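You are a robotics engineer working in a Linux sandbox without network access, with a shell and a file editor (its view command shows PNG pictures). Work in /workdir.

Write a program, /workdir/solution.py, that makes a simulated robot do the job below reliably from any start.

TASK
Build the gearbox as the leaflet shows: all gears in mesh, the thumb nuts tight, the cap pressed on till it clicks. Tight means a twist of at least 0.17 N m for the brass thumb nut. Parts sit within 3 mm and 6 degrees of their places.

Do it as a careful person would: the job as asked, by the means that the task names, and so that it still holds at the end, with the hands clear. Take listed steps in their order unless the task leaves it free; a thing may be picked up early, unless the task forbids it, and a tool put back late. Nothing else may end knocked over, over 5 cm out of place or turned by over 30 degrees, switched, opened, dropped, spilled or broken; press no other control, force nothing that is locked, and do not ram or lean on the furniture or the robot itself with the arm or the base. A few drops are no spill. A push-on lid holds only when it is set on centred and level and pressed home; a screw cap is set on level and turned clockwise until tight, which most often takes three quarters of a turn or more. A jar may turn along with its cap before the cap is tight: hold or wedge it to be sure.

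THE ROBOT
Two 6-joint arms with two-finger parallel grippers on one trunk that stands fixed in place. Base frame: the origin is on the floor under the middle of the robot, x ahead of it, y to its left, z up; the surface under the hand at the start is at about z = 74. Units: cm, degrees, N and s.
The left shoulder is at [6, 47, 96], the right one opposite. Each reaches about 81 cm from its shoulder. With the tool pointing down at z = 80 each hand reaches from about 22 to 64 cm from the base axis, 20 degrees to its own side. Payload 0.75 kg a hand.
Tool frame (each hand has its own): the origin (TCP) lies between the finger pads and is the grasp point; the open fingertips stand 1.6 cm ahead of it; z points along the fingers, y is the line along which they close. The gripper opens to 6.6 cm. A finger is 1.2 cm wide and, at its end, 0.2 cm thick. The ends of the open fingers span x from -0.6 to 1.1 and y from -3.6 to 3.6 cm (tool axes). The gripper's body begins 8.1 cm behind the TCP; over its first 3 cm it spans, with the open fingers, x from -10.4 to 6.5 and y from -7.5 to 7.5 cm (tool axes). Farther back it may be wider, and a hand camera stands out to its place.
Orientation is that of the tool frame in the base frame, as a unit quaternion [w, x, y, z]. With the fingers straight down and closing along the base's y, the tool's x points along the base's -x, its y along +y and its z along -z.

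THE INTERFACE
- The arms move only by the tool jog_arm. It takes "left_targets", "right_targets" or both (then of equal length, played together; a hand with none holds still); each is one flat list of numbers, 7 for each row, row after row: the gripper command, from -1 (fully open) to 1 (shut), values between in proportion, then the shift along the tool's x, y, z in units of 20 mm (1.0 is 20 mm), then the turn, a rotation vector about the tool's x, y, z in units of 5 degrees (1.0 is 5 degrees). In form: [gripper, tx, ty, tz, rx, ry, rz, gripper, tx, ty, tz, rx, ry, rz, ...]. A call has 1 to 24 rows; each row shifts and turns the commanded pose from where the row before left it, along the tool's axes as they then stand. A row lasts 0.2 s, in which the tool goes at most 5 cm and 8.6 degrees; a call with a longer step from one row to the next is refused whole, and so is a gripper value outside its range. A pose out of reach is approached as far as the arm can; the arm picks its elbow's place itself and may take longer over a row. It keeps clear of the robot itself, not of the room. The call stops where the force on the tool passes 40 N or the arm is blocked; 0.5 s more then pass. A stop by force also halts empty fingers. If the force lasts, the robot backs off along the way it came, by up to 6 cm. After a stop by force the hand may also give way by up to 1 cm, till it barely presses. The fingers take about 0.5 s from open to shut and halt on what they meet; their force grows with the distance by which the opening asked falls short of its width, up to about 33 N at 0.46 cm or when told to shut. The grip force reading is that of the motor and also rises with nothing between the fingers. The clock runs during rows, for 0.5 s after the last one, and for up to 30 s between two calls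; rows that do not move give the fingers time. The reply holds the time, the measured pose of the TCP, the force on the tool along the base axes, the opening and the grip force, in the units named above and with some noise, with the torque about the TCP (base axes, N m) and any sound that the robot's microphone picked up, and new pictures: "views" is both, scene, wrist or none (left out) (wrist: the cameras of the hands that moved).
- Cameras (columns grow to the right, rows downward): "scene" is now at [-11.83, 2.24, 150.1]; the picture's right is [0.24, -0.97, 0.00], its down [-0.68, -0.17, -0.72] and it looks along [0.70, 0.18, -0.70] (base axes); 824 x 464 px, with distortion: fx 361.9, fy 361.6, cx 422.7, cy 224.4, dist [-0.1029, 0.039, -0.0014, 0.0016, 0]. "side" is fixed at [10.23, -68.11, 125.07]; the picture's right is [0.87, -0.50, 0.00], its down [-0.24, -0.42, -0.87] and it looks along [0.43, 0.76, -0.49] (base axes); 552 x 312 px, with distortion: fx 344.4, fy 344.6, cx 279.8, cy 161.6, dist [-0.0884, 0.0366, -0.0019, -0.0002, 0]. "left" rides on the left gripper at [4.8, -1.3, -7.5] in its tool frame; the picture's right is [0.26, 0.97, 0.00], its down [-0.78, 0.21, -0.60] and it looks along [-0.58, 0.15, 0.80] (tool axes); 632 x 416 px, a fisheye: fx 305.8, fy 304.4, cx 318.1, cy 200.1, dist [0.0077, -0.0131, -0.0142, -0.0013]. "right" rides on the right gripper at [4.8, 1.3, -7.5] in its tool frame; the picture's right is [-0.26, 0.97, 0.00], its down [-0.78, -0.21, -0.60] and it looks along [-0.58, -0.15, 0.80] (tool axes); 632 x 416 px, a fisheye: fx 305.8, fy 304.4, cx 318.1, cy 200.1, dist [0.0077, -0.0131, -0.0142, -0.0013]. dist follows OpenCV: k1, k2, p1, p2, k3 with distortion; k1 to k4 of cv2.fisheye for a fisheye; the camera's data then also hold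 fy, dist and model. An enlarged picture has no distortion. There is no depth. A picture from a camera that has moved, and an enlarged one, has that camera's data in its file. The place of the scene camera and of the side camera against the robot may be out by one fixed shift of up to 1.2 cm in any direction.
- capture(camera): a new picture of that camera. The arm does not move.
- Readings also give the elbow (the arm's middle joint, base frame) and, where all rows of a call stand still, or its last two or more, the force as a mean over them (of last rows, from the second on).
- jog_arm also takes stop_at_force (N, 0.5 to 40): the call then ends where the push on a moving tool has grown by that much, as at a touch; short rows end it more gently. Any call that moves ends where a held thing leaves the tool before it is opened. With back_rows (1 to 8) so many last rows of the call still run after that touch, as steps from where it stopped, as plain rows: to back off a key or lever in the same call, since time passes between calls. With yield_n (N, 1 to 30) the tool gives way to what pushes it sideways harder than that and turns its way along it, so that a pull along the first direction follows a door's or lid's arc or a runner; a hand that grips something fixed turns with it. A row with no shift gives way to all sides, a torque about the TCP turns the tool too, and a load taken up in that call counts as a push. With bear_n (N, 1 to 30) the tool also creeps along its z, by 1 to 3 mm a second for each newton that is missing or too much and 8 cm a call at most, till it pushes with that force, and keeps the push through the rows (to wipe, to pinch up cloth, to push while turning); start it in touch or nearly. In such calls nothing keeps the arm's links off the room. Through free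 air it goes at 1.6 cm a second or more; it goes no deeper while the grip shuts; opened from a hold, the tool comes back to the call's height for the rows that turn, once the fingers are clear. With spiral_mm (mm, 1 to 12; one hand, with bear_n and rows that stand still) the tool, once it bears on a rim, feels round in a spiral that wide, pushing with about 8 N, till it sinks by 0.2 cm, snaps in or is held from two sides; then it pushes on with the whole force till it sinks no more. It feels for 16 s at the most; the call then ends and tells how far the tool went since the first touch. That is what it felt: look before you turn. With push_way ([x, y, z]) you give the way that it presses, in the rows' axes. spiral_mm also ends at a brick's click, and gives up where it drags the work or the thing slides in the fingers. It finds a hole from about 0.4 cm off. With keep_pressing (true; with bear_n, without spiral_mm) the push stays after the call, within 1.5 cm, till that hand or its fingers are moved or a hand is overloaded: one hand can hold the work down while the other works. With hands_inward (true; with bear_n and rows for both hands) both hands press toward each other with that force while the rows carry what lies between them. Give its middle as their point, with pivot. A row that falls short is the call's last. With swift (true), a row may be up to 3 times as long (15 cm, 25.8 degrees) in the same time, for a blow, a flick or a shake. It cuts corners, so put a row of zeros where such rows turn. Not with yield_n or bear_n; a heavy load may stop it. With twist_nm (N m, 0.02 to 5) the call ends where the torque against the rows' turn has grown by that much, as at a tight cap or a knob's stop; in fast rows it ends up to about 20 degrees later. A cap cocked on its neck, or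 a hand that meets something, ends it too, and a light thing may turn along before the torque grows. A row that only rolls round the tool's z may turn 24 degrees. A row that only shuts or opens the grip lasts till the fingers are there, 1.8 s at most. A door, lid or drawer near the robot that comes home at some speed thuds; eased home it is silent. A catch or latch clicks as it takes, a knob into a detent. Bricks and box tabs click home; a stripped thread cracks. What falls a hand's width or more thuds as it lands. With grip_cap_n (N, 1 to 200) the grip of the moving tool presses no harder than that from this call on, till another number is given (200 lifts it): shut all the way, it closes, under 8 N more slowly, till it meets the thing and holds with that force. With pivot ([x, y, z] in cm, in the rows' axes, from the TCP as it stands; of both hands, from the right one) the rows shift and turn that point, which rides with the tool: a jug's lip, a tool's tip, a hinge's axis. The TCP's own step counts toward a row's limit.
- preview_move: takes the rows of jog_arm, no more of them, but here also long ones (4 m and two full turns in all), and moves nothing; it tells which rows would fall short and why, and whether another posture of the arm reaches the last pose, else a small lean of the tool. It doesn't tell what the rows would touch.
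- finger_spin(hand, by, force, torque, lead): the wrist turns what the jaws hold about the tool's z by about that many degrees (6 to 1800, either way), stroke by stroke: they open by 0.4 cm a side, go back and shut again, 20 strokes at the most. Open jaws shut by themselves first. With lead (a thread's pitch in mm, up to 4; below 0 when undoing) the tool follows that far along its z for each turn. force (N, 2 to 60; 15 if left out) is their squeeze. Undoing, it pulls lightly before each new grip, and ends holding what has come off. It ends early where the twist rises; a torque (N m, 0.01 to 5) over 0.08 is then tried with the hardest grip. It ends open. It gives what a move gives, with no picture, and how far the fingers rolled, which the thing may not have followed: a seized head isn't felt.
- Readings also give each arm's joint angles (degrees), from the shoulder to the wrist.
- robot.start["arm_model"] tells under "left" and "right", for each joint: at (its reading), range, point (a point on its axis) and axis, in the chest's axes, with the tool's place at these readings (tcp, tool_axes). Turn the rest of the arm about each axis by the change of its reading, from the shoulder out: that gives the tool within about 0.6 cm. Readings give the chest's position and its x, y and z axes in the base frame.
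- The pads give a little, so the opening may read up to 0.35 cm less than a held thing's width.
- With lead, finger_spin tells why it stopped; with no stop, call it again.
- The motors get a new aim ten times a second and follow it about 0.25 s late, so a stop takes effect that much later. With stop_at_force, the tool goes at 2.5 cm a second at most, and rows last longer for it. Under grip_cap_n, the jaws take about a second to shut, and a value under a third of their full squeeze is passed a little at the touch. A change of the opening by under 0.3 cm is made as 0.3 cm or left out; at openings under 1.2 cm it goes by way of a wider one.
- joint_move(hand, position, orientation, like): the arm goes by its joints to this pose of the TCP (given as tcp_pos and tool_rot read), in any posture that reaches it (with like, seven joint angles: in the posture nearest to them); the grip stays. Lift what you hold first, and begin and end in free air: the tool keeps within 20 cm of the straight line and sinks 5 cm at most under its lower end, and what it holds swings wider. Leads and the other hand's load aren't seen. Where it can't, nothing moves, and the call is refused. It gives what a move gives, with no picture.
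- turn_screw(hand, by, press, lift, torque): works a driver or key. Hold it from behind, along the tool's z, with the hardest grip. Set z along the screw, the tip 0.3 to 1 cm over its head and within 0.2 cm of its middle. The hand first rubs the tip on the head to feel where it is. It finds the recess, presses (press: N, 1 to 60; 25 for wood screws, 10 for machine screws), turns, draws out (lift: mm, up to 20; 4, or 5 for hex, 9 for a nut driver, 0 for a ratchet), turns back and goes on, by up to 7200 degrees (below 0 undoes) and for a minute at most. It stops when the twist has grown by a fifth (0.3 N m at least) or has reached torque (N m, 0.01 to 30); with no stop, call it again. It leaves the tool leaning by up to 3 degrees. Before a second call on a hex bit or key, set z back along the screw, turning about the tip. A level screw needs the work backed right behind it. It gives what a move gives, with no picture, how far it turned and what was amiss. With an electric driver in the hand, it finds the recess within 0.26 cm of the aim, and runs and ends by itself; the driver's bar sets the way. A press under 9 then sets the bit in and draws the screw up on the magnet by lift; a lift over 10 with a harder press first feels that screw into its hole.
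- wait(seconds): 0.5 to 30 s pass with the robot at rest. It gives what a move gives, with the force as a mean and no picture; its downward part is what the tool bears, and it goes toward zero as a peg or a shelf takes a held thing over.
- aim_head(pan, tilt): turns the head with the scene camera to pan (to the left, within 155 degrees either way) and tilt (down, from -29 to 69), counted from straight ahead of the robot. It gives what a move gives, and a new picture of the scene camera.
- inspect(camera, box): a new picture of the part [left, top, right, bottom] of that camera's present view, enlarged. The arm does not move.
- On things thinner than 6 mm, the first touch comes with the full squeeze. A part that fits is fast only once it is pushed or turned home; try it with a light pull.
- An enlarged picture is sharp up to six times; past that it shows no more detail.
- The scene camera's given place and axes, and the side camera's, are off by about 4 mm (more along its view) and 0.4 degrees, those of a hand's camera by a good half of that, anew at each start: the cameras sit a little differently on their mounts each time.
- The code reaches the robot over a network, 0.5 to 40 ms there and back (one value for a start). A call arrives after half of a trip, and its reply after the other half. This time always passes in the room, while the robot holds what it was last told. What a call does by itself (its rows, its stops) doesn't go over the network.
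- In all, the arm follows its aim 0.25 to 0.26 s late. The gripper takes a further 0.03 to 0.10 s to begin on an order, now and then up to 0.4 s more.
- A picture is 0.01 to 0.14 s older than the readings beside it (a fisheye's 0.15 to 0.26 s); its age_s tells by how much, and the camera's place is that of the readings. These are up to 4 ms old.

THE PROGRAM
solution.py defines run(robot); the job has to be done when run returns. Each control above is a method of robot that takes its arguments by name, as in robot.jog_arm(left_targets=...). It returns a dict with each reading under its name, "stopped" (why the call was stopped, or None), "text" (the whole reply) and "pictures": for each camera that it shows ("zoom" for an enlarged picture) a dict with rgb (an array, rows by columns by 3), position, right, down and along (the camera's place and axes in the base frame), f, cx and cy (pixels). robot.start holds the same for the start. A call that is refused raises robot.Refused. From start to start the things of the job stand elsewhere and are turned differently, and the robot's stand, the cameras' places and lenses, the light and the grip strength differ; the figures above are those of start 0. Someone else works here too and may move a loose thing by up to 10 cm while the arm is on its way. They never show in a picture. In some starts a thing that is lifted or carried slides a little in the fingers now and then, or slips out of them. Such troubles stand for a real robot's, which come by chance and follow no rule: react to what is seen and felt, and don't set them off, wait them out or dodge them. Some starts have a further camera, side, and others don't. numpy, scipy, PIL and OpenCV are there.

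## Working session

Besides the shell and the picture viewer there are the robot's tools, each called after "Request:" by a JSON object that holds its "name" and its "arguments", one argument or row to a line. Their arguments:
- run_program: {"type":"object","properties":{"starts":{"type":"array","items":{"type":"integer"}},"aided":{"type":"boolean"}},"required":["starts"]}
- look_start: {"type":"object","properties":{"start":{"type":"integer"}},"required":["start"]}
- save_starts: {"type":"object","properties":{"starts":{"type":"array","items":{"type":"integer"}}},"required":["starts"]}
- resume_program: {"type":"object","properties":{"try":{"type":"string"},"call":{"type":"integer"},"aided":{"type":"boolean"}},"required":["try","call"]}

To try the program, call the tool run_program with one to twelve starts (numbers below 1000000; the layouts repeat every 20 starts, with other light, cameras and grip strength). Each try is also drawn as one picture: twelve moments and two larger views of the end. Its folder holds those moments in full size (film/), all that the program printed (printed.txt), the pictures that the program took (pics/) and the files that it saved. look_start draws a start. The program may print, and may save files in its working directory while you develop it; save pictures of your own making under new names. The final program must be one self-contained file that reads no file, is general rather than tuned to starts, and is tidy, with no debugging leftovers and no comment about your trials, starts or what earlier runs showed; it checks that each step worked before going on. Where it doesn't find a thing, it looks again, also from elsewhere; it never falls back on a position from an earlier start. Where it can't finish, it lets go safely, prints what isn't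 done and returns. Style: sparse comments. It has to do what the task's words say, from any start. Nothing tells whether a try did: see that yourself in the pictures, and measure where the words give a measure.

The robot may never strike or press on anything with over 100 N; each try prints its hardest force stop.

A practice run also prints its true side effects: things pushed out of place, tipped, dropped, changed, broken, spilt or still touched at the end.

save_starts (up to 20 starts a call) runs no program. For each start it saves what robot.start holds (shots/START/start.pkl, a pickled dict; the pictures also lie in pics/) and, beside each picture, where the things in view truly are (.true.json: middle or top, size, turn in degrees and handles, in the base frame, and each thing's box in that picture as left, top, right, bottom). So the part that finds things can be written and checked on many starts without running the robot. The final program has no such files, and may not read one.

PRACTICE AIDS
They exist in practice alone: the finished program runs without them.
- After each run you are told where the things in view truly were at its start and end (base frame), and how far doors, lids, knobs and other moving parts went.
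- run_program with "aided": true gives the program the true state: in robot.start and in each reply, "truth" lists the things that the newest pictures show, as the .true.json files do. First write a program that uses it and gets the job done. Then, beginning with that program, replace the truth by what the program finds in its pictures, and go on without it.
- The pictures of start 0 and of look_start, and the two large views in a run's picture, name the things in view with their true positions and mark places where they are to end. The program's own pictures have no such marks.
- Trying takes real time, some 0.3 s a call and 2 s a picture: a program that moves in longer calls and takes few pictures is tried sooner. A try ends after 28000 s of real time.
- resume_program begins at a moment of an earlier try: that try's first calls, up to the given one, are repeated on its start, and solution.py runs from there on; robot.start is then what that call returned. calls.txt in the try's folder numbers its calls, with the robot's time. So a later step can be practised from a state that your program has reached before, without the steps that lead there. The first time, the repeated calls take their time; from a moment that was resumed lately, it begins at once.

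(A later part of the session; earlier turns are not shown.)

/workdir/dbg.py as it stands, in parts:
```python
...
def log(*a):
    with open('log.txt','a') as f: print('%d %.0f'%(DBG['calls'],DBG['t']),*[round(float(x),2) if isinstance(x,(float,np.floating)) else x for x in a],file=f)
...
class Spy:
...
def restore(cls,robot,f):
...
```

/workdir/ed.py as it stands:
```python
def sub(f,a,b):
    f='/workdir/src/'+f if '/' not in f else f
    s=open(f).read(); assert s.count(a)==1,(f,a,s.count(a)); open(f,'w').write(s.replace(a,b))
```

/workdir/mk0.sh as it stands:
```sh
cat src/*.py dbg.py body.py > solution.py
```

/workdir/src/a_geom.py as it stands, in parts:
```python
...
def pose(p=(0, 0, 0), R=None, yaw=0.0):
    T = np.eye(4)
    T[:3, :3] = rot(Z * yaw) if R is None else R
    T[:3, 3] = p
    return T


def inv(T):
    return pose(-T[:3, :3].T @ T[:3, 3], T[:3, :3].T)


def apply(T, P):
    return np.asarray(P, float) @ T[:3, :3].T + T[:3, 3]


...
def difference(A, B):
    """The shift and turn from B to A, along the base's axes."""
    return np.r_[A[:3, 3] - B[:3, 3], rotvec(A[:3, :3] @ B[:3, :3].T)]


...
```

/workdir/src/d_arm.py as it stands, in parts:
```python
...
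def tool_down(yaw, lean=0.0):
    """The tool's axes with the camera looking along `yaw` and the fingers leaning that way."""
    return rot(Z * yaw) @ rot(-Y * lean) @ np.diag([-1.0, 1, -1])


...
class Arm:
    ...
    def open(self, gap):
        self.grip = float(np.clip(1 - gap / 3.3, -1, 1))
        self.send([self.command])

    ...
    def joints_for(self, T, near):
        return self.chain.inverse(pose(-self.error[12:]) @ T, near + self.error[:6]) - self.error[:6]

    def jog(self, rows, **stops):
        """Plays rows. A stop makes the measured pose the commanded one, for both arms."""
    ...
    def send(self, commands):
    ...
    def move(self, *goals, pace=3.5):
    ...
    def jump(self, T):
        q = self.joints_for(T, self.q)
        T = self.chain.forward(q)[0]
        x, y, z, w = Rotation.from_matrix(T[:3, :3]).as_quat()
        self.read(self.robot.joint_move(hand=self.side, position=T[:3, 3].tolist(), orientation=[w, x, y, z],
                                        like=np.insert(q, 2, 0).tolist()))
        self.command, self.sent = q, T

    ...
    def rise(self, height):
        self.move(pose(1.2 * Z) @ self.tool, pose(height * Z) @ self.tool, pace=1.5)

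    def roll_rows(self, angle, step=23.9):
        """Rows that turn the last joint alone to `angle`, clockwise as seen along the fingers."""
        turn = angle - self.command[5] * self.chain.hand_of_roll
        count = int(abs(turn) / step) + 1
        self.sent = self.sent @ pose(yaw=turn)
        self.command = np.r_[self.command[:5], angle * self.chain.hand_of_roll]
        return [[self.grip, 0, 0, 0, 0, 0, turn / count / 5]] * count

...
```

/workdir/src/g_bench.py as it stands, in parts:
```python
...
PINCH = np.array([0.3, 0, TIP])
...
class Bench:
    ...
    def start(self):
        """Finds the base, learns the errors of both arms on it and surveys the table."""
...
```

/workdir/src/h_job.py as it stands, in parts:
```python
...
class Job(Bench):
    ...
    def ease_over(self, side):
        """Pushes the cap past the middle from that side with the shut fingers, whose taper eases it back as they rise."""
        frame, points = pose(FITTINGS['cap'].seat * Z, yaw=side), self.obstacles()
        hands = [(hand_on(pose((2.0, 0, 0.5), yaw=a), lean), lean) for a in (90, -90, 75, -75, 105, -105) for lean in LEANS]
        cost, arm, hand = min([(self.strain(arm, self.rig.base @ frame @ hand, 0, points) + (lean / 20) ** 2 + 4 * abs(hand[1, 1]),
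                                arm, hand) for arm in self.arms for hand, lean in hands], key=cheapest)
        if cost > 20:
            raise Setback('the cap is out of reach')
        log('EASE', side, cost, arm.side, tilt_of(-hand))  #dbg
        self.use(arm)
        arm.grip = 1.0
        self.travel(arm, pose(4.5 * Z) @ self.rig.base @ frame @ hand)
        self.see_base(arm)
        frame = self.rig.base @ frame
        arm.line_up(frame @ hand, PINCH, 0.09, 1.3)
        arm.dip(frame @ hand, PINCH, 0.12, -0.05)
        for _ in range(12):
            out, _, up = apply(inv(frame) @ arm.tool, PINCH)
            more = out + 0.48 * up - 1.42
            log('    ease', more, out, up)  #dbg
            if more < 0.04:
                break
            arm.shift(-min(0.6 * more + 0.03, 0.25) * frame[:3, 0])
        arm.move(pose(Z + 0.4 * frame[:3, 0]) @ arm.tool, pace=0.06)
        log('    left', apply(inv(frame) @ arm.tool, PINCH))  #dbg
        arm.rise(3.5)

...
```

```bash
cd /workdir && cat src/c_view.py src/e_table.py src/f_rig.py
```

```text
def best_of(fits):
    return max(fits, key=lambda fit: fit.support, default=Fit(np.eye(4), 0.0, np.zeros((6, 6))))


def camera_pose(picture):
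    axes = np.column_stack([picture['right'], picture['down'], picture['along']])
    return pose(picture['position'], Rotation.from_matrix(axes).as_matrix())


def enlarge(robot, camera, lens, middle, half):
    """An enlarged picture `half` to either side of `middle`, both given in the plane 1 cm before the camera."""
    size = np.array(lens['rgb'].shape[1::-1])
    ends = np.array([[middle[0] + k * half, middle[1], 1] for k in (-1, 1)])
    K = np.array([[lens['f'], 0, lens['cx']], [0, lens.get('fy', lens['f']), lens['cy']], [0, 0, 1.0]])
    if lens.get('model') == 'fisheye':
        uv = cv2.fisheye.distortPoints(ends[None, :, :2].copy(), K, np.array(lens['dist'], float))[0]
    else:
        uv = cv2.projectPoints(ends, np.zeros(3), np.zeros(3), K, np.array(lens.get('dist', np.zeros(5)), float))[0][:, 0]
    extent = np.array([np.clip(abs(uv[1, 0] - uv[0, 0]) / 2, 25, size[0] / 2), 6])
    centre = np.clip(uv.mean(0), extent, size - extent)
    return robot.inspect(camera=camera, box=np.r_[centre - extent, centre + extent].astype(int).tolist())['pictures']['zoom']


def panorama(robot, pan, tilt):
    """The whole work area in one large picture, pieced together from enlargements of the head camera."""
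    lens = robot.aim_head(pan=pan, tilt=tilt)['pictures']['scene']
    f, size = 1700.0, np.array([2100, 800])
    total, weight = np.zeros((*size[::-1], 3), np.float32), np.zeros((*size[::-1], 1), np.float32)
    for middle in [(x, y) for x in (0, -0.4, 0.4) for y in (-0.113, 0.113)]:
        tile = enlarge(robot, 'scene', lens, middle, 0.225)
        k = f / tile['f']
        M = np.array([[k, 0, size[0] / 2 - k * tile['cx']], [0, k, size[1] / 2 - k * tile['cy']]])
        share = np.minimum.outer(*[np.minimum(np.arange(n), np.arange(n)[::-1]) for n in tile['rgb'].shape[:2]])
        image = cv2.warpAffine(np.float32(tile['rgb']), M, size, flags=cv2.INTER_CUBIC, borderMode=cv2.BORDER_REPLICATE)
        share = cv2.warpAffine(np.float32(share), M, size)[..., None]
        total, weight = total + image * share, weight + share
    rgb = np.uint8((total / np.maximum(weight, 1e-3)).clip(0, 255))
    return View(rgb, f, size / 2, camera_pose(tile))


class View:
    """An enlarged (pinhole) picture and the pose of its camera."""

    def __init__(self, rgb, f, centre, T):
        self.rgb, self.f, self.centre, self.T = rgb, f, np.array(centre, float), T
        self.size = np.array(self.rgb.shape[1::-1])
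        self.image = cv2.GaussianBlur(np.float32(self.rgb / 255.0) ** 0.75 * 255, (0, 0), 0.8)
        self.masked = np.zeros(self.rgb.shape[:2], np.uint8)

    def crop(self, point, radius):
        uv, half = self.project(point), radius * self.f / norm(point - self.T[:3, 3]) + 20
        lo = np.clip(uv - half, 0, self.size - 16).astype(int)
        hi = np.clip(uv + half, lo + 16, self.size).astype(int)
        return View(self.rgb[lo[1]:hi[1], lo[0]:hi[0]], self.f, self.centre - lo, self.T)

    def project(self, P):
        Q = apply(inv(self.T), P)
        return self.centre + self.f * Q[..., :2] / np.maximum(Q[..., 2:], 0.5)

    def on_level(self, uv, z):
        ray = self.T[:3, :3] @ np.r_[(np.asarray(uv) - self.centre) / self.f, 1]
        return self.T[:3, 3] + ray * (z - self.T[2, 3]) / ray[2]

    def cover(self, solids, T, margin):
        """Leaves out what lies behind these solids."""
        for solid in solids:
            outline = cv2.convexHull(np.int32(self.project(apply(T, solid.corners)).clip(-9000, 9000)))
            cv2.fillPoly(self.masked, [outline], 1)
            cv2.polylines(self.masked, [outline], True, 1, int(2 * margin * self.f / 10) + 1)

    def shows(self, uv, margin=4):
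        ok = ((uv > margin) & (uv < self.size - 1 - margin)).all(1)
        cell = np.rint(uv[ok]).astype(int)
        ok[ok] = self.masked[cell[:, 1], cell[:, 0]] == 0
        return ok

    def visible(self, parts, T, others=()):
        """Edge points and tangents, in the frame T, of `parts` (shape, pose in T) that the camera sees."""
        eye = apply(inv(T), self.T[:3, 3])
        found = []
        for shape, S in parts:
            P, D = shape.edges(apply(inv(S), eye))
            found.append(np.c_[apply(S, P), D @ S[:3, :3].T])
        found = np.vstack(found)
        found = found[self.shows(self.project(apply(T, found[:, :3])))]
        for shape, S in list(parts) + [(shape, inv(T) @ W) for shape, W in others]:
            found = found[~shape.hides(apply(inv(S), found[:, :3]), apply(inv(S), eye))]
        return found[:, :3], found[:, 3:]

    def normals(self, P, D, T):
        uv = self.project(apply(T, P))
        d = self.project(apply(T, P + 0.01 * D)) - uv
        return uv, d[:, ::-1] * [1, -1] / (np.hypot(*d.T)[:, None] + 1e-9)

    def profiles(self, uv, normal, reach):
        """Colour contrast across each edge point, from -reach to reach pixels."""
        line = uv[:, None] + np.arange(-reach - 1, reach + 2)[None, :, None] * normal[:, None]
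        along = (normal[:, ::-1] * [1, -1])[:, None]
        colour = sum(cv2.remap(self.image, np.float32(line + k * along), None, cv2.INTER_LINEAR,
                               borderMode=cv2.BORDER_REPLICATE) for k in (-1.5, 0, 1.5)) / 3
        return np.linalg.norm(colour[:, 2:] - colour[:, :-2], axis=2) / 2

    def nearest_edges(self, uv, normal, reach):
        g = self.profiles(uv, normal, reach + 1)
        left, mid, right = g[:, :-2], g[:, 1:-1], g[:, 2:]
        place = np.arange(-reach, reach + 1) + ((left - right) / np.minimum(2 * (left - 2 * mid + right), -1e-6)).clip(-1, 1)
        strength = (mid >= left) * (mid > right) * mid ** 2 / (mid ** 2 + 6 ** 2)
        best = np.argmax(strength * np.exp(-(place / reach) ** 2 * 1.5), 1)
        rows = np.arange(len(uv))
        return place[rows, best], strength[rows, best]

    def edge_maps(self, blur):
        """For eight directions, how near each pixel is to a sharp edge facing that way."""
        gx, gy = cv2.Sobel(self.image, -1, 1, 0) / 8, cv2.Sobel(self.image, -1, 0, 1) / 8
        xx, xy, yy = (gx * gx).sum(2), (gx * gy).sum(2), (gy * gy).sum(2)
        power, angle = xx + yy, np.arctan2(2 * xy, xx - yy)
        strength = power / (power + 7 ** 2) * (self.masked == 0)
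        maps = []
        for k in range(8):
            m = np.float32(strength * np.maximum(np.cos(angle - k * np.pi / 4), 0) ** 2)
            m = cv2.dilate(m, np.ones((blur, blur), np.uint8))
            maps.append(cv2.GaussianBlur(m, (0, 0), blur / 2) - 0.5 * cv2.blur(m, (6 * blur + 1, 6 * blur + 1)))
        return np.array(maps)

    def search(self, parts, guesses, reach, others=(), level=False, keep=3):
        """The best poses found by sliding each guess up to `reach` cm across the picture."""
        scale = self.f / norm(guesses[0][:3, 3] - self.T[:3, 3])
        stride = int(np.clip(round(reach * scale / 18), 2, 4))
        maps = self.edge_maps(stride + 1 | 1)
        span = int(reach * scale / stride + 1)
        pad = span * stride + 2
        maps = np.pad(maps, ((0, 0), (pad, pad), (pad, pad)))
        ranked = []
        for T in guesses:
            P, D = self.visible(parts, T, others)
            if len(P) < 12:
                continue
            uv, normal = self.normals(P, D, T)
            facing = np.rint(np.arctan2(normal[:, 1], normal[:, 0]) / np.pi * 8).astype(int) % 8
            score = np.zeros((2 * span + 1, 2 * span + 1), np.float32)
            for k, (u, v) in zip(facing, np.rint(uv).astype(int) + 2):
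                score += maps[k, v:v + 2 * span * stride + 1:stride, u:u + 2 * span * stride + 1:stride]
            score /= len(P) + 10
            middle = apply(T, P.mean(0))
            for _ in range(2):
                v, u = np.unravel_index(score.argmax(), score.shape)
                shift = (np.array([u, v]) - span) * stride
                if level:
                    move = pose(self.on_level(self.project(middle) + shift, middle[2]) - middle)
                else:
                    move = self.T @ nudge(np.degrees([0, 0, 0, -shift[1], shift[0], 0]) / self.f) @ inv(self.T)
                ranked.append((score[v, u], move @ T))
                score[max(v - 2, 0):v + 3, max(u - 2, 0):u + 3] = -1
        return [T for _, T in sorted(ranked, key=lambda item: -item[0])[:keep]]

    def refine(self, parts, T, sigma, others=(), prior=None, reaches=(9, 6, 4, 3, 2)):
        """Fits the edges to the picture, held to `prior` by `sigma`. The support is the share of edges found."""
        prior = T if prior is None else prior
        stiffness = np.diag(1 / np.asarray(sigma, float) ** 2)
        for i, reach in enumerate(reaches):
            if i % 2 == 0:
                P, D = self.visible(parts, T, others)
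            if len(P) < 12:
                return Fit(T, 0.0, np.zeros((6, 6)))
            uv, normal = self.normals(P, D, T)
            miss, strength = self.nearest_edges(uv, normal, reach)
            J = np.column_stack([((self.project(apply(T @ nudge(e), P)) - uv) * normal).sum(1) * 1e3
                                 for e in np.eye(6) * 1e-3])
            away, step = offset(inv(prior) @ T), np.zeros(6)
            for _ in range(4):
                w = strength / (1 + ((miss - J @ step) / (0.25 * reach)) ** 2) ** 2 * 40 / max(len(P), 120)
                step = np.linalg.solve(J.T @ (J * w[:, None]) + stiffness, J.T @ (w * miss) - stiffness @ away)
            T = T @ nudge(step)
        return Fit(T, np.sum(strength * np.exp(-(miss - J @ step) ** 2 / 1.5)) / (len(P) + 5), J.T @ (J * w[:, None]))

    def locate(self, parts, guesses, reach, sigma, others=(), level=False, keep=3):
        return best_of(self.refine(parts, T, sigma, others) for T in self.search(parts, guesses, reach, others, level, keep))



def opened(mask, rows, columns):
    return cv2.morphologyEx(np.uint8(mask), cv2.MORPH_OPEN, np.ones((rows, columns), np.uint8))


class Chart:
    """A picture of the table redrawn as seen from straight above."""
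    CELL, CORNER, SIZE = 0.25, np.array([18.0, -60.0]), (230, 480)
    # hue and its tolerance, least and most saturation, least and most brightness against the table
    TINTS = dict(base=(0, 180, 0, 0.2, 0.3, 0.92), ring=(222, 22, 0.25, 1, 0.3, 9), cover=(0, 180, 0, 0.18, 1.0, 9),
                 sun=(44, 14, 0.62, 1, 0.3, 9), planet=(19, 12, 0.4, 1, 0.3, 9), crank=(0, 14, 0.25, 1, 0.5, 9),
                 bearing=(0, 16, 0.27, 1, 0.55, 9), cap=(130, 40, 0.2, 1, 0.3, 9), nut=(39, 16, 0.66, 1, 0.3, 9))

    def __init__(self, view, table):
        self.view, self.table = view, table
        self.cells = np.moveaxis(np.indices(self.SIZE), 0, -1) * self.CELL + self.CORNER
        self.smooth = cv2.GaussianBlur(view.rgb, (0, 0), 1.0)
        self.wood = np.median(self.colours(0)[60:160, 160:360].reshape(-1, 3), 0)
        self.leaflet = self.behind_leaflets()
        bare = self.tinted(0, 38, 13, 0.11, 0.62, 0.5, 1.25) | self.tinted(0, 0, 180, 0, 0.2, 0.93, 1.25)
        labels = cv2.connectedComponents(opened(bare & ~self.leaflet, 5, 5), connectivity=4)[1]
        self.bare = labels == np.bincount(labels[60:160, 160:360].ravel(), minlength=2)[1:].argmax() + 1

    def colours(self, height):
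        uv = self.view.project(np.dstack([self.cells, np.full(self.SIZE, self.table + height)]))
        return cv2.remap(self.smooth, np.float32(uv), None, cv2.INTER_LINEAR)

    def tinted(self, height, hue, tolerance, pale, vivid, dark, bright):
        balanced = np.float32(self.colours(height) / self.wood * (1, 0.89, 0.71))
        h, s, v = cv2.split(cv2.cvtColor(balanced, cv2.COLOR_RGB2HSV))
        return (np.abs(wrap(h - hue)) <= tolerance) & (s >= pale) & (s <= vivid) & (v > dark) & (v < bright)

    def behind_leaflets(self):
        """The cells beyond the long thin shadows at the leaflets' feet."""
        dark = np.uint8(self.tinted(0, 0, 180, 0, 1, 0.01, 0.45) & (self.cells[..., 0] > 48))
        lines = cv2.HoughLinesP(dark - opened(dark, 8, 8), 1, np.pi / 360, 60, minLineLength=72, maxLineGap=5)
        feet = np.zeros(self.SIZE, np.uint8)
        for u0, v0, u1, v1 in [] if lines is None else lines.reshape(-1, 4):
            if abs(v1 - v0) < 0.2 * abs(u1 - u0):
                more = np.array([u1 - u0, v1 - v0]) / np.hypot(u1 - u0, v1 - v0) * 30
                cv2.line(feet, np.int32((u0, v0) - more).tolist(), np.int32((u1, v1) + more).tolist(), 1)
        return np.maximum.accumulate(feet) > 0

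    def at(self, grid, points):
        cell = np.rint((points - self.CORNER) / self.CELL).astype(int).clip(0, np.array(self.SIZE) - 1)
        return grid[cell[..., 0], cell[..., 1]]

    def raster(self, outlines, margin):
        mask = np.zeros(self.SIZE, np.uint8)
        for outline in filter(len, outlines):
            hull = cv2.convexHull(np.int32((np.asarray(outline)[:, :2] - self.CORNER)[:, ::-1] / self.CELL))
            cv2.fillPoly(mask, [hull], 1)
            cv2.polylines(mask, [hull], True, 1, int(2 * margin / self.CELL) + 1)
        return mask > 0

    def clutter(self, known, area):
        """Points on the highest things that would fit the patches which no `known` points explain."""
        eye = self.view.T[:3, 3]
        shadows = [np.vstack([P, eye + (P - eye) * (self.table - eye[2]) / (P[:, 2:] - eye[2])]) for P in known]
        patch = opened(~self.bare & ~self.leaflet & ~self.raster(shadows, 1.3) & area, 7, 7)
        points, standing = [np.zeros((0, 3))], patch > 0
        for height in np.arange(1, 16, 2.0):
            k = (eye[2] - self.table) / (eye[2] - self.table - height)
            cell = np.float32((eye[:2] + (self.cells - eye[:2]) * k - self.CORNER) / self.CELL)
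            standing &= cv2.remap(patch, cell[..., 1], cell[..., 0], cv2.INTER_NEAREST) > 0
            cells = self.cells[::4, ::4][standing[::4, ::4]]
            points.append(np.c_[cells, np.full(len(cells), self.table + height + 0.5)])
        feet = self.cells[:, ::6][np.diff(self.leaflet[:, ::6], axis=0, prepend=False)]
        points += [np.c_[feet + (0.35 * height, 0), np.full(len(feet), self.table + height)] for height in range(1, 30, 2)]
        return np.vstack(points)

    def candidates(self, kind, foot, taken):
        """Middles of the patches that have the part's colour and size, the likeliest first."""
        shape = SHAPES[kind]
        mask = np.float32(self.tinted(foot + min(shape.height, 1.2), *self.TINTS[kind]))
        n = int((1.3 * shape.radius + 1) / self.CELL)
        r = np.hypot(*np.indices((2 * n + 1, 2 * n + 1)) - n) / n
        score = cv2.GaussianBlur(cv2.filter2D(mask, -1, (1 - 2 * r ** 2) * (r < 1) / n ** 2), (0, 0), 1.5)
        peaks = (score == cv2.dilate(score, np.ones((n | 1, n | 1), np.uint8))) & (score > 0.02)
        rim = (r > 0.75) & (r < 1)
        peaks &= (cv2.filter2D(np.float32(self.bare), -1, rim / rim.sum()) > (0.08 if foot else 0.4)) & ~self.leaflet
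        for centre, radius in taken:
            peaks &= np.linalg.norm(self.cells - centre[:2], axis=2) > radius
        ranked = sorted(zip(self.cells[peaks], score[peaks]), key=lambda peak: -peak[1])
        return [(np.r_[p, self.table + foot], s) for p, s in ranked]

    def find(self, kind, count, foot=0.0, taken=()):
        """Poses of up to `count` upright parts of one kind, outside the circles `taken`."""
        shape, period, fits, found = SHAPES[kind], PERIODS[kind], [], []
        for p, tint in self.candidates(kind, foot, taken)[:2 * count + 5]:
            guesses = [pose(p, yaw=a) @ pose(-shape.middle) for a in np.arange(0, max(period, 1), min(6, period / 4) or 1)]
            view = self.view.crop(p + Z * shape.height / 2, shape.radius + shape.height / 2 + 2.5)
            sigma = [1, 1, 1 if kind == 'base' else 0.01, 0.3, 0.3, 5 if period else 0.01]
            fit = view.locate(alone(kind), guesses, 2.2 if shape.radius > 2 else 1.2, sigma, level=True)
            fits.append((fit.support + 0.3 * min(tint, 0.5), fit.T))
        for quality, T in sorted(fits, key=lambda fit: -fit[0]):
            if quality > 0.55 and all(norm(T[:3, 3] - other[:3, 3]) > 1.5 for other in found):
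                found.append(T)
        return found[:count]


class Rig:
    """A Kalman filter over both arms' joint and camera errors and the pose of the gearbox base."""
    SPREAD = np.array([1.2, 0.5, 0.5, 3.3, 2.2, 3.5, 0.2, 0.2, 0.2, 0.3, 0.3, 0.3, 0.5, 0.4, 0.15])

    def __init__(self, arms, base):
        self.arms = arms
        self.state = np.r_[np.zeros(30), base[:3, 3], yaw_of(base)]
        self.covariance = np.diag(np.r_[self.SPREAD, self.SPREAD, 1, 1, 1, 1] ** 2)
        self.random = np.random.default_rng(0)

    def errors(self, arm, state):
        return state[15 * self.arms.index(arm):][:15]

    @property
    def base(self):
        return pose(self.state[30:33], yaw=self.state[33])

    def loosen(self, shift, turn):
        self.covariance[30:, 30:] += np.diag([shift, shift, 0, turn]) ** 2

    def update(self, predict, measured, information):
        noise = np.linalg.inv(information + 1e-3 * np.eye(6)) + np.diag(np.repeat([0.02, 0.06], 3) ** 2)
        x, back = self.state, inv(measured)
        for _ in range(4):
            miss = offset(back @ predict(x))
            H = np.column_stack([(offset(back @ predict(x + e)) - miss) * 100 for e in np.eye(34) / 100])
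            gain = self.covariance @ H.T @ np.linalg.inv(H @ self.covariance @ H.T + noise)
            x = self.state - gain @ (miss + H @ (self.state - x))
        self.state, self.covariance = x, self.covariance - gain @ H @ self.covariance
        self.covariance = (self.covariance + self.covariance.T) / 2
        for arm in self.arms:
            arm.error = self.errors(arm, x)

    def see_base(self, arm, view, parts, others=()):
        """Finds the base with `parts` on it in a hand camera's picture and learns from it."""
        def predict(x):
            return inv(arm.camera(arm.q, self.errors(arm, x))) @ pose(x[30:33], yaw=x[33])

        expected = view.T @ predict(self.state)
        guesses = [view.T @ predict(x) for x in self.random.multivariate_normal(self.state, self.covariance, 200)]
        shift, turn = np.std([offset(inv(expected) @ T) for T in guesses], 0).reshape(2, 3).max(1)
        guesses = [expected] + guesses[:int(6 * turn ** 2)]
        sigma = np.repeat([0.3 + shift, 1 + turn], 3)
        reaches = (14, 12, 9, 9, 6, 4, 3, 2) if turn > 1 else (9, 6, 4, 3, 2)
        fits = [view.refine(parts, T, sigma, others, reaches=reaches)
                for T in view.search(parts, guesses, min(0.6 + 2 * shift, 4), others, keep=8 if turn > 1 else 2)]
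        fit = best_of(fits)
        if 0.15 < fit.support < 0.5:
            turned = [fit.T @ pose(yaw=a) for a in range(-30, 31, 3)]
            other = best_of(view.refine(parts, T, sigma, others) for T in turned)
            fit = other if other.support > fit.support + 0.06 else fit
        if fit.support < 0.33:
            return None
        self.update(predict, inv(view.T) @ fit.T, fit.information)
        self.fit = fit  #dbg
        view.T = arm.camera(arm.q, arm.error)
        return fit.support

    def see_fingers(self, arm, view):
        parts = [(finger, np.eye(4)) for finger in fingers(arm.gap)]
        view.masked[:] = 0
        fit = view.locate(parts, [arm.tool], 0.8, np.repeat([0.3, 0.5], 3))
        self.fit = fit  #dbg
        if fit.support > 0.4:
            self.update(lambda x: inv(nudge(self.errors(arm, x)[6:12]) @ arm.mount), inv(view.T) @ fit.T, fit.information)
        return fit.support
```

```bash
cd /workdir && ls runs | tail -8; cat runs/048_start180/log.txt | cut -c1-200 | head -120; cat lg.sh
```

```text
044_start175
044_start180
044_start192
044_start199
045_start175
046_start175
047_start175
048_start180
1057 0  travel right [39.63 -0.58 88.53] level 88.5
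1060 1295  base 0.54 [-0.03  0.02  0.12]
1060 1295  measure cap 0.72 [-0.27  0.05 -0.   -0.08 -1.64 -0.  ]
1060 1295   TRUE shaft cap [39.4, -0.8, 82.4] -107.0 tilt 3 [81.7, 83.2]
1060 1295  lean [-0.27  0.05  7.7 ] 0.28
1060 1295 EASE 170.38 2.73 left 14.0
1060 1295  travel right [ 20. -40. 105.] level 88.4
1061 1301  travel left [39.78  1.19 88.82] level 88.8
1064 1306  base 0.6 [-0.06 -0.05 -0.07]
1065 1309    line [-1.36  1.98] 15.4
1066 1309    line [-0.84  0.84] 12.2
1067 1310    line [ 0.09 -0.11] 9.8
1069 1312  dip [-1.92 -1.31  1.19]
1069 1312     ease 0.77 1.85 0.72
1070 1312     ease 0.49 1.76 0.32
1071 1313     ease 0.24 1.48 0.39
1072 1314     ease 0.13 1.39 0.33
1073 1314     ease 0.07 1.31 0.36
1074 1315     ease 0.04 1.28 0.38
1075 1319     left [1.41 0.84 0.38]
1078 1321  base 0.58 [-0.   -0.03  0.04]
1078 1321  measure cap 0.78 [-0.04  0.04  0.01  0.41 -1.03 -0.  ]
1078 1321   TRUE shaft cap [39.4, -1.0, 82.4] -106.0 tilt 1 [81.7, 83.1]
1078 1321  lean [-0.04  0.04  7.71] 0.05
1080 1332   TEXT ['taken']
1080 1332    PEEK rest [39.4, -1.0, 82.4] 1 [39.3, 0.3, 76.9] -88.0
1080 1332 RESET
1080 1332 EASE 1.75 0.79 right 7.0
1080 1332  travel left [ 20.  40. 105.] level 87.0
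1081 1336  travel right [39.81 -2.88 88.72] level 88.7
1084 1340  base 0.6 [ 0.01  0.06 -0.15]
1085 1343    line [ 11.95 -10.52] 12.3
1086 1344    line [ 7.24 -6.8 ] 9.9
1087 1345    line [ 3.32 -3.08] 8.3
1088 1346    line [ 1.37 -1.42] 7.6
1089 1346    line [-0.19 -0.38] 7.4
1092 1348  dip [-4.2   2.29 -3.26]
1092 1348     ease 0.43 1.74 0.22
1093 1349     ease 0.39 1.79 0.05
1094 1350     ease 0.17 1.56 0.06
1095 1351     ease 0.01 1.4 0.07
1096 1355     left [ 0.9  -2.03  0.55]
1097 1356  travel right [39.51 -0.81 88.54] level 87.5
1100 1359  base 0.57 [ 0.02  0.04 -0.01]
1100 1359  measure cap 0.76 [-0.12  0.04  0.    0.49 -1.69 -0.  ]
1100 1359   TRUE shaft cap [39.4, -1.0, 82.4] -106.0 tilt 2 [81.7, 83.2]
1100 1359  lean [-0.12  0.04  7.7 ] 0.12
1102 1369   TEXT ['taken']
1102 1369    PEEK rest [39.4, -1.0, 82.4] 2 [39.3, 0.3, 76.9] -88.0
#!/bin/sh
# lg.sh run_start [from] [to]
awk -v a=${2:-0} -v b=${3:-99999} '$1>=a && $1<=b' runs/$1*/log.txt | grep -v -E "^[0-9]+ [0-9]+  +(line|${4:-zzz})" | cut -c1-${W:-200}
```

```bash
cd /workdir && ls runs/048_start180; tail -50 runs/048_start180/calls.txt | cut -c1-300
```

```text
calls.txt
film
film.png
log.txt
pics
printed.txt
s
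solution.py
1053 1289.0 s jog_arm
1054 1289.9 s jog_arm
1055 1291.2 s jog_arm
1056 1292.0 s jog_arm
1057 1292.0 s inspect
1058 1294.1 s jog_arm
1059 1294.8 s jog_arm
1060 1294.9 s inspect
1061 1300.9 s jog_arm
1062 1305.0 s jog_arm
1063 1305.7 s jog_arm
1064 1305.7 s inspect
1065 1308.7 s jog_arm
1066 1309.4 s jog_arm
1067 1310.1 s jog_arm
1068 1310.9 s jog_arm
1069 1311.6 s jog_arm
1070 1312.3 s jog_arm
1071 1313.0 s jog_arm
1072 1313.7 s jog_arm
1073 1314.4 s jog_arm
1074 1315.1 s jog_arm
1075 1319.3 s jog_arm
1076 1320.4 s jog_arm
1077 1321.1 s jog_arm
1078 1321.1 s inspect
1079 1331.5 s wait
1080 1331.5 s capture
1081 1335.5 s jog_arm
1082 1339.6 s jog_arm
1083 1340.3 s jog_arm
1084 1340.3 s inspect
1085 1343.4 s jog_arm
1086 1344.1 s jog_arm
1087 1344.8 s jog_arm
1088 1345.6 s jog_arm
1089 1346.3 s jog_arm
1090 1347.0 s jog_arm
1091 1347.7 s jog_arm
1092 1348.4 s jog_arm
1093 1349.1 s jog_arm
1094 1349.8 s jog_arm
1095 1350.6 s jog_arm
1096 1354.7 s jog_arm
1097 1355.8 s jog_arm
1098 1358.1 s jog_arm
1099 1358.8 s jog_arm
1100 1358.8 s inspect
1101 1369.4 s wait
1102 1369.5 s capture
```

```bash
cd /workdir && python3 - <<'E'
from ed import sub
sub('h_job.py',"""        arm.move(pose(Z + 0.4 * frame[:3, 0]) @ arm.tool, pace=0.06)
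        log('    left', apply(inv(frame) @ arm.tool, PINCH))  #dbg
""","""        log('    q', arm.q, arm.command - arm.q, arm.slack.ravel(), arm.joints_for(pose(Z + 0.4 * frame[:3, 0]) @ arm.tool, arm.q) - arm.q)  #dbg
        q0 = arm.q  #dbg
        arm.move(pose(Z + 0.4 * frame[:3, 0]) @ arm.tool, pace=0.06)
        log('    q', arm.q - q0, arm.command - q0, arm.reply[arm.side + '_joint angles'], difference(arm.told, arm.sent))  #dbg
        log('    left', apply(inv(frame) @ arm.tool, PINCH))  #dbg
""")
E
sh mk0.sh
```

```text
(no output)
```

Request:
{"name": "resume_program", "arguments": {
  "try": "043_start180",
  "call": 1057,
  "aided": true
}}

```text
start 180: the program ran to its end; ended at 1367 s after 42 calls; force stops 0; side effects: none; picture: runs/049_start180/film.png
truly, at the start (base frame, cm): gearbox base middle [52.5, 2.8, 76.9], turned -104.0 degrees; skate bearing middle [29.9, -6.8, 75.5], turned -71.0 degrees; skate bearing middle [31.7, -11.9, 75.5], turned -71.0 degrees; skate bearing middle [33.5, -17.0, 75.5], turned -71.0 degrees; skate bearing middle [35.3, -22.1, 75.5], turned -71.0 degrees; ring gear middle [53.2, 27.1, 74.6], turned 171.0 degrees; planet gear middle [30.5, 26.7, 75.1], turned -82.0 degrees; planet gear middle [37.0, 27.5, 75.1], turned -81.0 degrees; planet gear middle [32.6, 5.6, 75.1], turned -35.0 degrees; sun gear middle [40.6, 20.7, 77.6], turned -95.0 degrees; three-armed cover middle [50.9, -17.4, 75.1], turned 94.0 degrees; hand crank middle [31.3, 18.1, 75.7], turned 144.0 degrees; brass thumb nut middle [39.9, 11.8, 74.8], turned -129.0 degrees; brass thumb nut middle [32.6, -27.4, 74.8], turned -22.0 degrees; brass thumb nut middle [41.7, -15.5, 74.8], turned 31.0 degrees; shaft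 cap middle [47.5, -26.7, 74.7], turned -155.0 degrees
truly, at the end (base frame, cm): gearbox base middle [39.3, 0.3, 76.9], turned -88.0 degrees; ring gear middle [39.3, -1.1, 75.8], turned 82.0 degrees; planet gear middle [43.0, -1.0, 76.5], turned -43.0 degrees; planet gear middle [37.7, -4.3, 76.5], turned -75.0 degrees; planet gear middle [37.5, 1.9, 76.5], turned -43.0 degrees; sun gear middle [39.4, -1.1, 78.9], turned -86.0 degrees; three-armed cover middle [40.1, -2.2, 77.6], turned 32.0 degrees; hand crank middle [39.2, 1.2, 82.3], turned 94.0 degrees; brass thumb nut middle [41.4, 2.6, 79.5], turned 173.0 degrees; brass thumb nut middle [41.6, -4.7, 79.5], turned 0.0 degrees; brass thumb nut middle [35.2, -1.3, 79.5], turned 0.0 degrees; shaft cap middle [39.4, -1.0, 82.4], turned -106.0 degrees; bearing stand middle [32.5, -14.8, 74.8], turned -70.0 degrees; burnt nozzle middle [35.0, 35.5, 76.4], turned -90.0 degrees; nozzle stand middle [35.0, 35.5, 75.2], turned -90.0 degrees; steel thumb nut middle [46.5, 40.9, 82.6], turned -90.0 degrees
```

```bash
cd /workdir && grep -E " q |left \[|ease|lean|PEEK|EASE" runs/049_start180/log.txt | cut -c1-260
```

```text
1060 1295  lean [-0.28  0.05  7.7 ] 0.28
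1060 1295 EASE 169.93 2.75 left 14.0
1061 1301  travel left [39.79  1.19 88.82] level 88.8
1069 1312     ease 0.55 1.79 0.37
1070 1312     ease 0.35 1.72 0.11
1071 1313     ease 0.14 1.48 0.18
1072 1314     ease 0.08 1.41 0.19
1073 1315     ease 0.03 1.36 0.18
1073 1315     q [56.7  46.24 61.77 -7.93 65.3  60.91] [ 0.22  1.1  -1.42 -0.25  0.87 -0.26] [ 0.74 -0.48 -0.98 -0.57 -0.27  0.24  0.27  0.76  0.01 -0.54  0.45  0.22] [-0.27 -1.43  0.71  0.1   0.65 -0.44]
1074 1319     q [ 0.3  -0.45  1.03 -0.04  0.29 -0.07] [ 0.47 -1.92  0.69 -0.46  1.1  -0.16] [57.0, 45.8, 0.0, 62.8, -8.0, 65.6, 60.8] [-0.1   0.19 -1.61  0.59  0.91  0.34]
1074 1319     left [1.59 0.78 0.06]
1077 1321  lean [-0.02  0.03  7.71] 0.04
1079 1331    PEEK rest [39.4, -1.0, 82.4] 1 [39.3, 0.3, 76.9] -88.0
1079 1331 EASE 1.75 0.79 right 7.0
1079 1331  travel left [ 20.  40. 105.] level 86.6
1088 1346     ease 0.66 1.79 0.61
1089 1346     ease 0.45 1.73 0.28
1090 1347     ease 0.15 1.42 0.3
1091 1348     ease 0.05 1.32 0.3
1092 1348     ease 0.03 1.3 0.31
1092 1348     q [54.75 46.03 60.81 -4.62 70.6  56.22] [ 0.01  1.24 -1.22  0.1   0.79  0.86] [ 1.63 -1.04 -1.02 -0.28 -0.25  2.29  0.14  1.08  0.17 -0.47  0.72  1.18] [-0.26 -1.43  0.72  0.04  0.68 -0.35]
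1093 1352     q [ 1.34 -0.99  1.01  0.19  1.13  1.11] [ 1.37 -2.47  0.82  0.1   1.39  2.  ] [56.1, 45.0, 0.0, 61.8, -4.4, 71.7, 57.3] [-0.16 -0.23 -1.52 -1.32  0.86  0.8 ]
1093 1352     left [ 1.   -1.89  0.72]
1097 1357  lean [-0.06  0.02  7.7 ] 0.06
1099 1367    PEEK rest [39.4, -1.0, 82.4] 1 [39.3, 0.3, 76.9] -88.0
```

```bash
cd /workdir && cat > t32.py <<'E'
import pickle,glob,sys,numpy as np
np.set_printoptions(suppress=True,linewidth=200,precision=2)
class U(pickle.Unpickler):
    def find_class(s,m,n):
        try: return super().find_class(m,n)
        except Exception: return type(n,(),{})
S=[];names=[]
for f in sorted(glob.glob('runs/043_*/cp_*.pkl')):
    try: st=U(open(f,'rb')).load()
    except Exception as e: continue
    for a in st['arms']: S.append(a['slack'].ravel()); names.append(f)
S=np.array(S); print(len(S))
for p in (0,2,10,25,50,75,90,98,100): print(p,np.percentile(S,p,axis=0))
for s,n in zip(S,names):
    if 'start180' in n: print(n[-20:],s)
E
python3 t32.py
```

```text
346
0 [-1.32 -3.15 -1.64 -1.12 -1.16 -2.45 -0.08 -0.69 -0.76 -0.8  -0.36 -1.06]
2 [-0.67 -2.94 -1.31 -0.77 -0.7  -1.04 -0.03 -0.67 -0.58 -0.32 -0.1  -0.54]
10 [-0.51 -2.72 -1.08 -0.44 -0.55 -0.5   0.06 -0.48 -0.41 -0.04  0.03 -0.14]
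25 [-0.26 -2.47 -0.96 -0.25 -0.43 -0.34  0.13 -0.35 -0.2   0.06  0.15  0.04]
50 [-0.11 -1.83 -0.81 -0.12 -0.28 -0.19  0.2  -0.25  0.04  0.16  0.28  0.21]
75 [ 0.07 -1.36 -0.6   0.02 -0.12  0.04  0.27  0.02  0.25  0.24  0.4   0.35]
90 [ 0.36 -0.59 -0.48  0.16 -0.02  0.32  0.55  0.79  0.4   0.36  0.5   0.61]
98 [ 1.04 -0.28 -0.28  0.33  0.19  0.92  0.66  1.02  0.55  0.6   0.67  1.47]
100 [ 1.64  0.09 -0.14  0.42  0.38  1.78  0.81  1.21  1.01  0.67  0.85  2.02]
180/cp_0156_base.pkl [-0.26 -1.77 -0.76  0.2  -0.12 -0.2   0.66 -0.43  0.05  0.11  0.28  0.23]
180/cp_0156_base.pkl [-0.29 -1.18 -1.13 -0.27 -0.35 -0.41  0.12 -0.39  0.33  0.2   0.44  0.17]
/cp_0216_bearing.pkl [-0.26 -1.77 -0.76  0.2  -0.12 -0.2   0.66 -0.43  0.05  0.11  0.28  0.23]
/cp_0216_bearing.pkl [-0.19 -2.71 -0.48 -0.27 -0.3  -0.31  0.2  -0.45  0.44  0.11  0.11  0.22]
/cp_0282_bearing.pkl [-0.26 -1.77 -0.76  0.2  -0.12 -0.2   0.66 -0.43  0.05  0.11  0.28  0.23]
/cp_0282_bearing.pkl [-0.17 -3.01 -0.5  -0.16 -0.23 -0.2   0.2  -0.44  0.13  0.2   0.08  0.13]
/cp_0357_bearing.pkl [-0.26 -1.77 -0.76  0.2  -0.12 -0.2   0.66 -0.43  0.05  0.11  0.28  0.23]
/cp_0357_bearing.pkl [-0.16 -3.1  -0.46 -0.21 -0.47 -0.19  0.14 -0.66  0.29  0.14  0.27  0.29]
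/cp_0406_bearing.pkl [-0.26 -1.77 -0.76  0.2  -0.12 -0.2   0.66 -0.43  0.05  0.11  0.28  0.23]
/cp_0406_bearing.pkl [-0.14 -3.03 -0.44 -0.24 -0.37 -0.22  0.14 -0.67 -0.09  0.1   0.27  0.33]
180/cp_0439_ring.pkl [-0.18 -2.51 -0.64  0.   -0.1  -0.31  0.43 -0.37 -0.19  0.12  0.07  0.03]
180/cp_0439_ring.pkl [-0.27 -2.23 -0.48 -0.24 -0.37 -0.32  0.14 -0.67 -0.09  0.13  0.49  0.33]
0/cp_0469_planet.pkl [-0.15 -2.76 -0.6  -0.06 -0.32 -0.3   0.28 -0.56 -0.19  0.18  0.21  0.22]
0/cp_0469_planet.pkl [-0.27 -2.23 -0.48 -0.24 -0.37 -0.32  0.14 -0.67 -0.09  0.13  0.49  0.33]
0/cp_0507_planet.pkl [-0.09 -2.78 -0.55  0.05 -0.53  0.15  0.2  -0.62  0.14 -0.1   0.17 -0.01]
0/cp_0507_planet.pkl [-0.27 -2.23 -0.48 -0.24 -0.37 -0.32  0.14 -0.67 -0.09  0.13  0.49  0.33]
0/cp_0539_planet.pkl [-0.09 -2.73 -0.64  0.03 -0.69  0.09  0.13 -0.66  0.36 -0.01  0.21 -0.07]
0/cp_0539_planet.pkl [-0.27 -2.23 -0.48 -0.24 -0.37 -0.32  0.14 -0.67 -0.09  0.13  0.49  0.33]
t180/cp_0568_sun.pkl [-0.11 -2.77 -0.79 -0.01 -0.33 -0.09  0.11 -0.48  0.14  0.17  0.3  -0.03]
t180/cp_0568_sun.pkl [-0.27 -2.23 -0.48 -0.24 -0.37 -0.32  0.14 -0.67 -0.09  0.13  0.49  0.33]
80/cp_0608_cover.pkl [-0.41 -1.93 -0.79 -0.01 -0.33 -0.39  0.11 -0.48  0.12  0.2   0.27 -0.03]
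80/cp_0608_cover.pkl [-0.18 -2.85 -0.43 -0.25 -0.36 -0.21  0.13 -0.63 -0.07  0.06  0.24  0.2 ]
t180/cp_0729_nut.pkl [-0.11 -0.7  -0.82 -0.07 -0.35 -0.18  0.12 -0.54  0.12  0.15  0.41  0.21]
t180/cp_0729_nut.pkl [-0.13 -2.35 -0.71 -0.26 -0.21 -0.25  0.16 -0.64  0.37  0.12  0.39  0.25]
t180/cp_0845_nut.pkl [-0.15 -1.25 -0.75  0.42 -0.19 -0.42  0.04  0.77  0.11  0.57  0.4  -0.01]
t180/cp_0845_nut.pkl [ 0.36 -0.61 -0.71 -0.26 -0.43  0.44  0.12  0.2   0.39  0.09  0.37  0.16]
t180/cp_0956_nut.pkl [ 0.67 -0.21 -0.9  -0.14 -0.78  0.3   0.12  0.9   0.23  0.03  0.46 -0.14]
t180/cp_0956_nut.pkl [ 0.36 -1.35 -0.76  0.03 -0.16 -0.23  0.15  0.9   0.39  0.36  0.42  0.21]
80/cp_0997_crank.pkl [ 0.67 -0.94 -1.02 -0.55 -0.14  0.36  0.25  0.83 -0.07 -0.42  0.53  0.18]
80/cp_0997_crank.pkl [ 1.64 -1.   -0.76 -0.18 -0.32  1.68  0.2   0.9   0.2  -0.05  0.74  0.72]
t180/cp_1057_cap.pkl [ 0.74 -0.48 -1.02 -0.6  -0.14  0.44  0.26  0.83 -0.26 -0.54  0.57  0.29]
t180/cp_1057_cap.pkl [ 0.71 -1.36 -1.03 -0.52 -0.47  1.12  0.17  1.07  0.2  -0.39  0.46  1.29]
```

```bash
cd /workdir && cp body.py body_ease.py && cat > body.py <<'E'
_run=run
def probe(arm,tag):
    out=[]
    for sg in (1,-1,1,-1):
        c=arm.command+sg*np.array([4,4,4,4,4,4])*(0.5 if not out else 1)
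        arm.send(np.linspace(arm.command,c,7)[1:]); arm.send([arm.command]*2)
        out.append(arm.command-arm.q)
    arm.send(np.linspace(arm.command,arm.command+2,4)[1:])
    log(tag,arm.side,'pos',out[2],'neg',out[3],'mid',(out[2]+out[3])/2)
def run(robot):
    robot=Spy(robot)
    t=robot.start['t']; f={359:'044_start165/cp_0330',481:'044_start175/cp_0433',409:'044_start180/cp_0379',1292:'043_start180/cp_1057'}[round(t)]
    job=restore(Job,robot,'/workdir/runs/%s_cap.pkl'%f)
    L,R=job.arms
    PL,PR=pose((38,16,98),tool_down(-30)),pose((38,-16,98),tool_down(30))
    b=job.busy; b.rise(8)
    L.move(PL); R.move(PR)
    probe(L,'as is'); probe(R,'as is')
    L.jump(PL); R.jump(PR)
    probe(L,'jumped'); probe(R,'jumped')
    for k in range(2):
        log('before', L.command-L.q, R.command-R.q)
        try: L.jog(L.roll_rows(L.command[5]*L.chain.hand_of_roll+100,23.9),twist_nm=0.02)
        except Setback as e: log('stop',e)
        q0,q1=L.q,R.q
        L.send([L.command]*5); R.send([R.command]*2); L.send([L.command])
        log('drift',L.q-q0,R.q-q1)
        probe(L,'stopped'); probe(R,'stopped')
        L.jump(PL); R.jump(PR)
        probe(L,'jumped'); probe(R,'jumped')
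E
sh mk0.sh
```

```text
(no output)
```

Request:
{"name": "resume_program", "arguments": {
  "try": "043_start180",
  "call": 1057,
  "aided": false
}}

```text
start 180: the program ran to its end; ended at 1455 s after 125 calls; force stops 0; side effects: none; picture: runs/050_start180/film.png
truly, at the start (base frame, cm): gearbox base middle [52.5, 2.8, 76.9], turned -104.0 degrees; skate bearing middle [29.9, -6.8, 75.5], turned -71.0 degrees; skate bearing middle [31.7, -11.9, 75.5], turned -71.0 degrees; skate bearing middle [33.5, -17.0, 75.5], turned -71.0 degrees; skate bearing middle [35.3, -22.1, 75.5], turned -71.0 degrees; ring gear middle [53.2, 27.1, 74.6], turned 171.0 degrees; planet gear middle [30.5, 26.7, 75.1], turned -82.0 degrees; planet gear middle [37.0, 27.5, 75.1], turned -81.0 degrees; planet gear middle [32.6, 5.6, 75.1], turned -35.0 degrees; sun gear middle [40.6, 20.7, 77.6], turned -95.0 degrees; three-armed cover middle [50.9, -17.4, 75.1], turned 94.0 degrees; hand crank middle [31.3, 18.1, 75.7], turned 144.0 degrees; brass thumb nut middle [39.9, 11.8, 74.8], turned -129.0 degrees; brass thumb nut middle [32.6, -27.4, 74.8], turned -22.0 degrees; brass thumb nut middle [41.7, -15.5, 74.8], turned 31.0 degrees; shaft cap middle [47.5, -26.7, 74.7], turned -155.0 degrees
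truly, at the end (base frame, cm): gearbox base middle [39.3, 0.3, 76.9], turned -88.0 degrees; skate bearing middle [37.7, -4.3, 75.7], turned -116.0 degrees; ring gear middle [39.3, -1.1, 75.8], turned 82.0 degrees; planet gear middle [43.0, -1.0, 76.5], turned -43.0 degrees; planet gear middle [37.7, -4.3, 76.5], turned -74.0 degrees; planet gear middle [37.5, 1.9, 76.5], turned -42.0 degrees; sun gear middle [39.4, -1.0, 78.9], turned -86.0 degrees; three-armed cover middle [40.1, -2.2, 77.6], turned 32.0 degrees; hand crank middle [39.3, 1.5, 82.2], turned 93.0 degrees; brass thumb nut middle [41.4, 2.6, 79.5], turned 173.0 degrees; brass thumb nut middle [41.6, -4.7, 79.5], turned 0.0 degrees; brass thumb nut middle [35.2, -1.3, 79.5], turned 0.0 degrees; shaft cap middle [39.4, -0.8, 82.4], turned -107.0 degrees; bearing stand middle [32.5, -14.8, 74.8], turned -70.0 degrees; burnt nozzle middle [35.0, 35.5, 76.4], turned -90.0 degrees; steel thumb nut middle [46.5, 40.9, 82.6], turned -90.0 degrees
```

```bash
cd /workdir && cut -c1-230 runs/050_start180/log.txt
```

```text
1069 1310 as is left pos [ 0.36  0.93 -0.09 -0.34  0.44  0.26] neg [ 0.37 -0.81 -1.28 -0.76  0.24  0.28] mid [ 0.36  0.06 -0.68 -0.55  0.34  0.27]
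1078 1322 as is right pos [0.38 1.25 0.15 0.11 0.34 1.28] neg [ 0.31 -1.13 -0.33 -0.63 -0.48  1.07] mid [ 0.34  0.06 -0.09 -0.26 -0.07  1.18]
1089 1335 jumped left pos [ 0.18 -0.35  0.2   0.34  0.16  0.42] neg [-0.1  -2.45 -0.57 -0.09 -0.53 -0.22] mid [ 0.04 -1.4  -0.18  0.13 -0.18  0.1 ]
1098 1346 jumped right pos [ 0.14 -0.48  0.1   0.06 -0.12  0.06] neg [-0.06 -2.3  -0.84 -0.21 -0.21 -0.42] mid [ 0.04 -1.39 -0.37 -0.08 -0.16 -0.18]
1098 1346 before [ 0.14 -0.4   0.41  0.31 -0.06  0.13] [ 0.11 -0.24  0.13  0.23  0.18  0.16]
1102 1351 drift [ 0.05  0.04  0.04 -0.03  0.03 -0.6 ] [0.05 0.06 0.18 0.04 0.06 0.01]
1111 1363 stopped left pos [ 0.19 -0.16  0.07  0.3   0.14  0.16] neg [-0.07 -2.37 -0.46 -0.02 -0.63 -0.01] mid [ 0.06 -1.27 -0.19  0.14 -0.25  0.07]
1120 1374 stopped right pos [ 0.24 -0.43  0.38  0.17 -0.23 -0.02] neg [ 0.04 -2.29 -0.69 -0.12 -0.42 -0.28] mid [ 0.14 -1.36 -0.16  0.03 -0.32 -0.15]
1131 1389 jumped left pos [ 0.18 -0.18 -0.15  0.23  0.33  0.27] neg [-0.08 -2.25 -0.65 -0.   -0.33 -0.26] mid [ 0.05 -1.22 -0.4   0.12  0.    0.  ]
1140 1400 jumped right pos [ 0.17 -0.25  0.18  0.21  0.07  0.22] neg [-0.09 -2.32 -0.72 -0.18 -0.41 -0.21] mid [ 0.04 -1.29 -0.27  0.02 -0.17  0.01]
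1140 1400 before [ 0.19 -0.31  0.23  0.18  0.16  0.11] [ 0.18 -0.25 -0.03  0.19  0.32  0.36]
1144 1406 drift [ 0.02  0.03  0.02 -0.01  0.09 -0.21] [ 0.04  0.05  0.21  0.05  0.09 -0.03]
1153 1418 stopped left pos [ 0.23 -0.04 -0.18  0.2   0.29  0.29] neg [ 0.   -2.16 -0.8   0.01 -0.22 -0.2 ] mid [ 0.11 -1.1  -0.49  0.11  0.03  0.04]
1162 1429 stopped right pos [ 0.17 -0.36  0.37  0.26 -0.03  0.38] neg [ 0.03 -2.44 -0.6  -0.22 -0.49 -0.32] mid [ 0.1  -1.4  -0.11  0.02 -0.26  0.03]
1173 1443 jumped left pos [ 0.05 -0.03 -0.18  0.4   0.26 -0.03] neg [-0.19 -2.32 -0.67 -0.   -0.56 -0.16] mid [-0.07 -1.18 -0.42  0.2  -0.15 -0.09]
1182 1455 jumped right pos [ 0.08 -0.21  0.09  0.26  0.3   0.07] neg [-0.13 -2.45 -0.5  -0.11 -0.53 -0.23] mid [-0.02 -1.33 -0.21  0.07 -0.11 -0.08]
```

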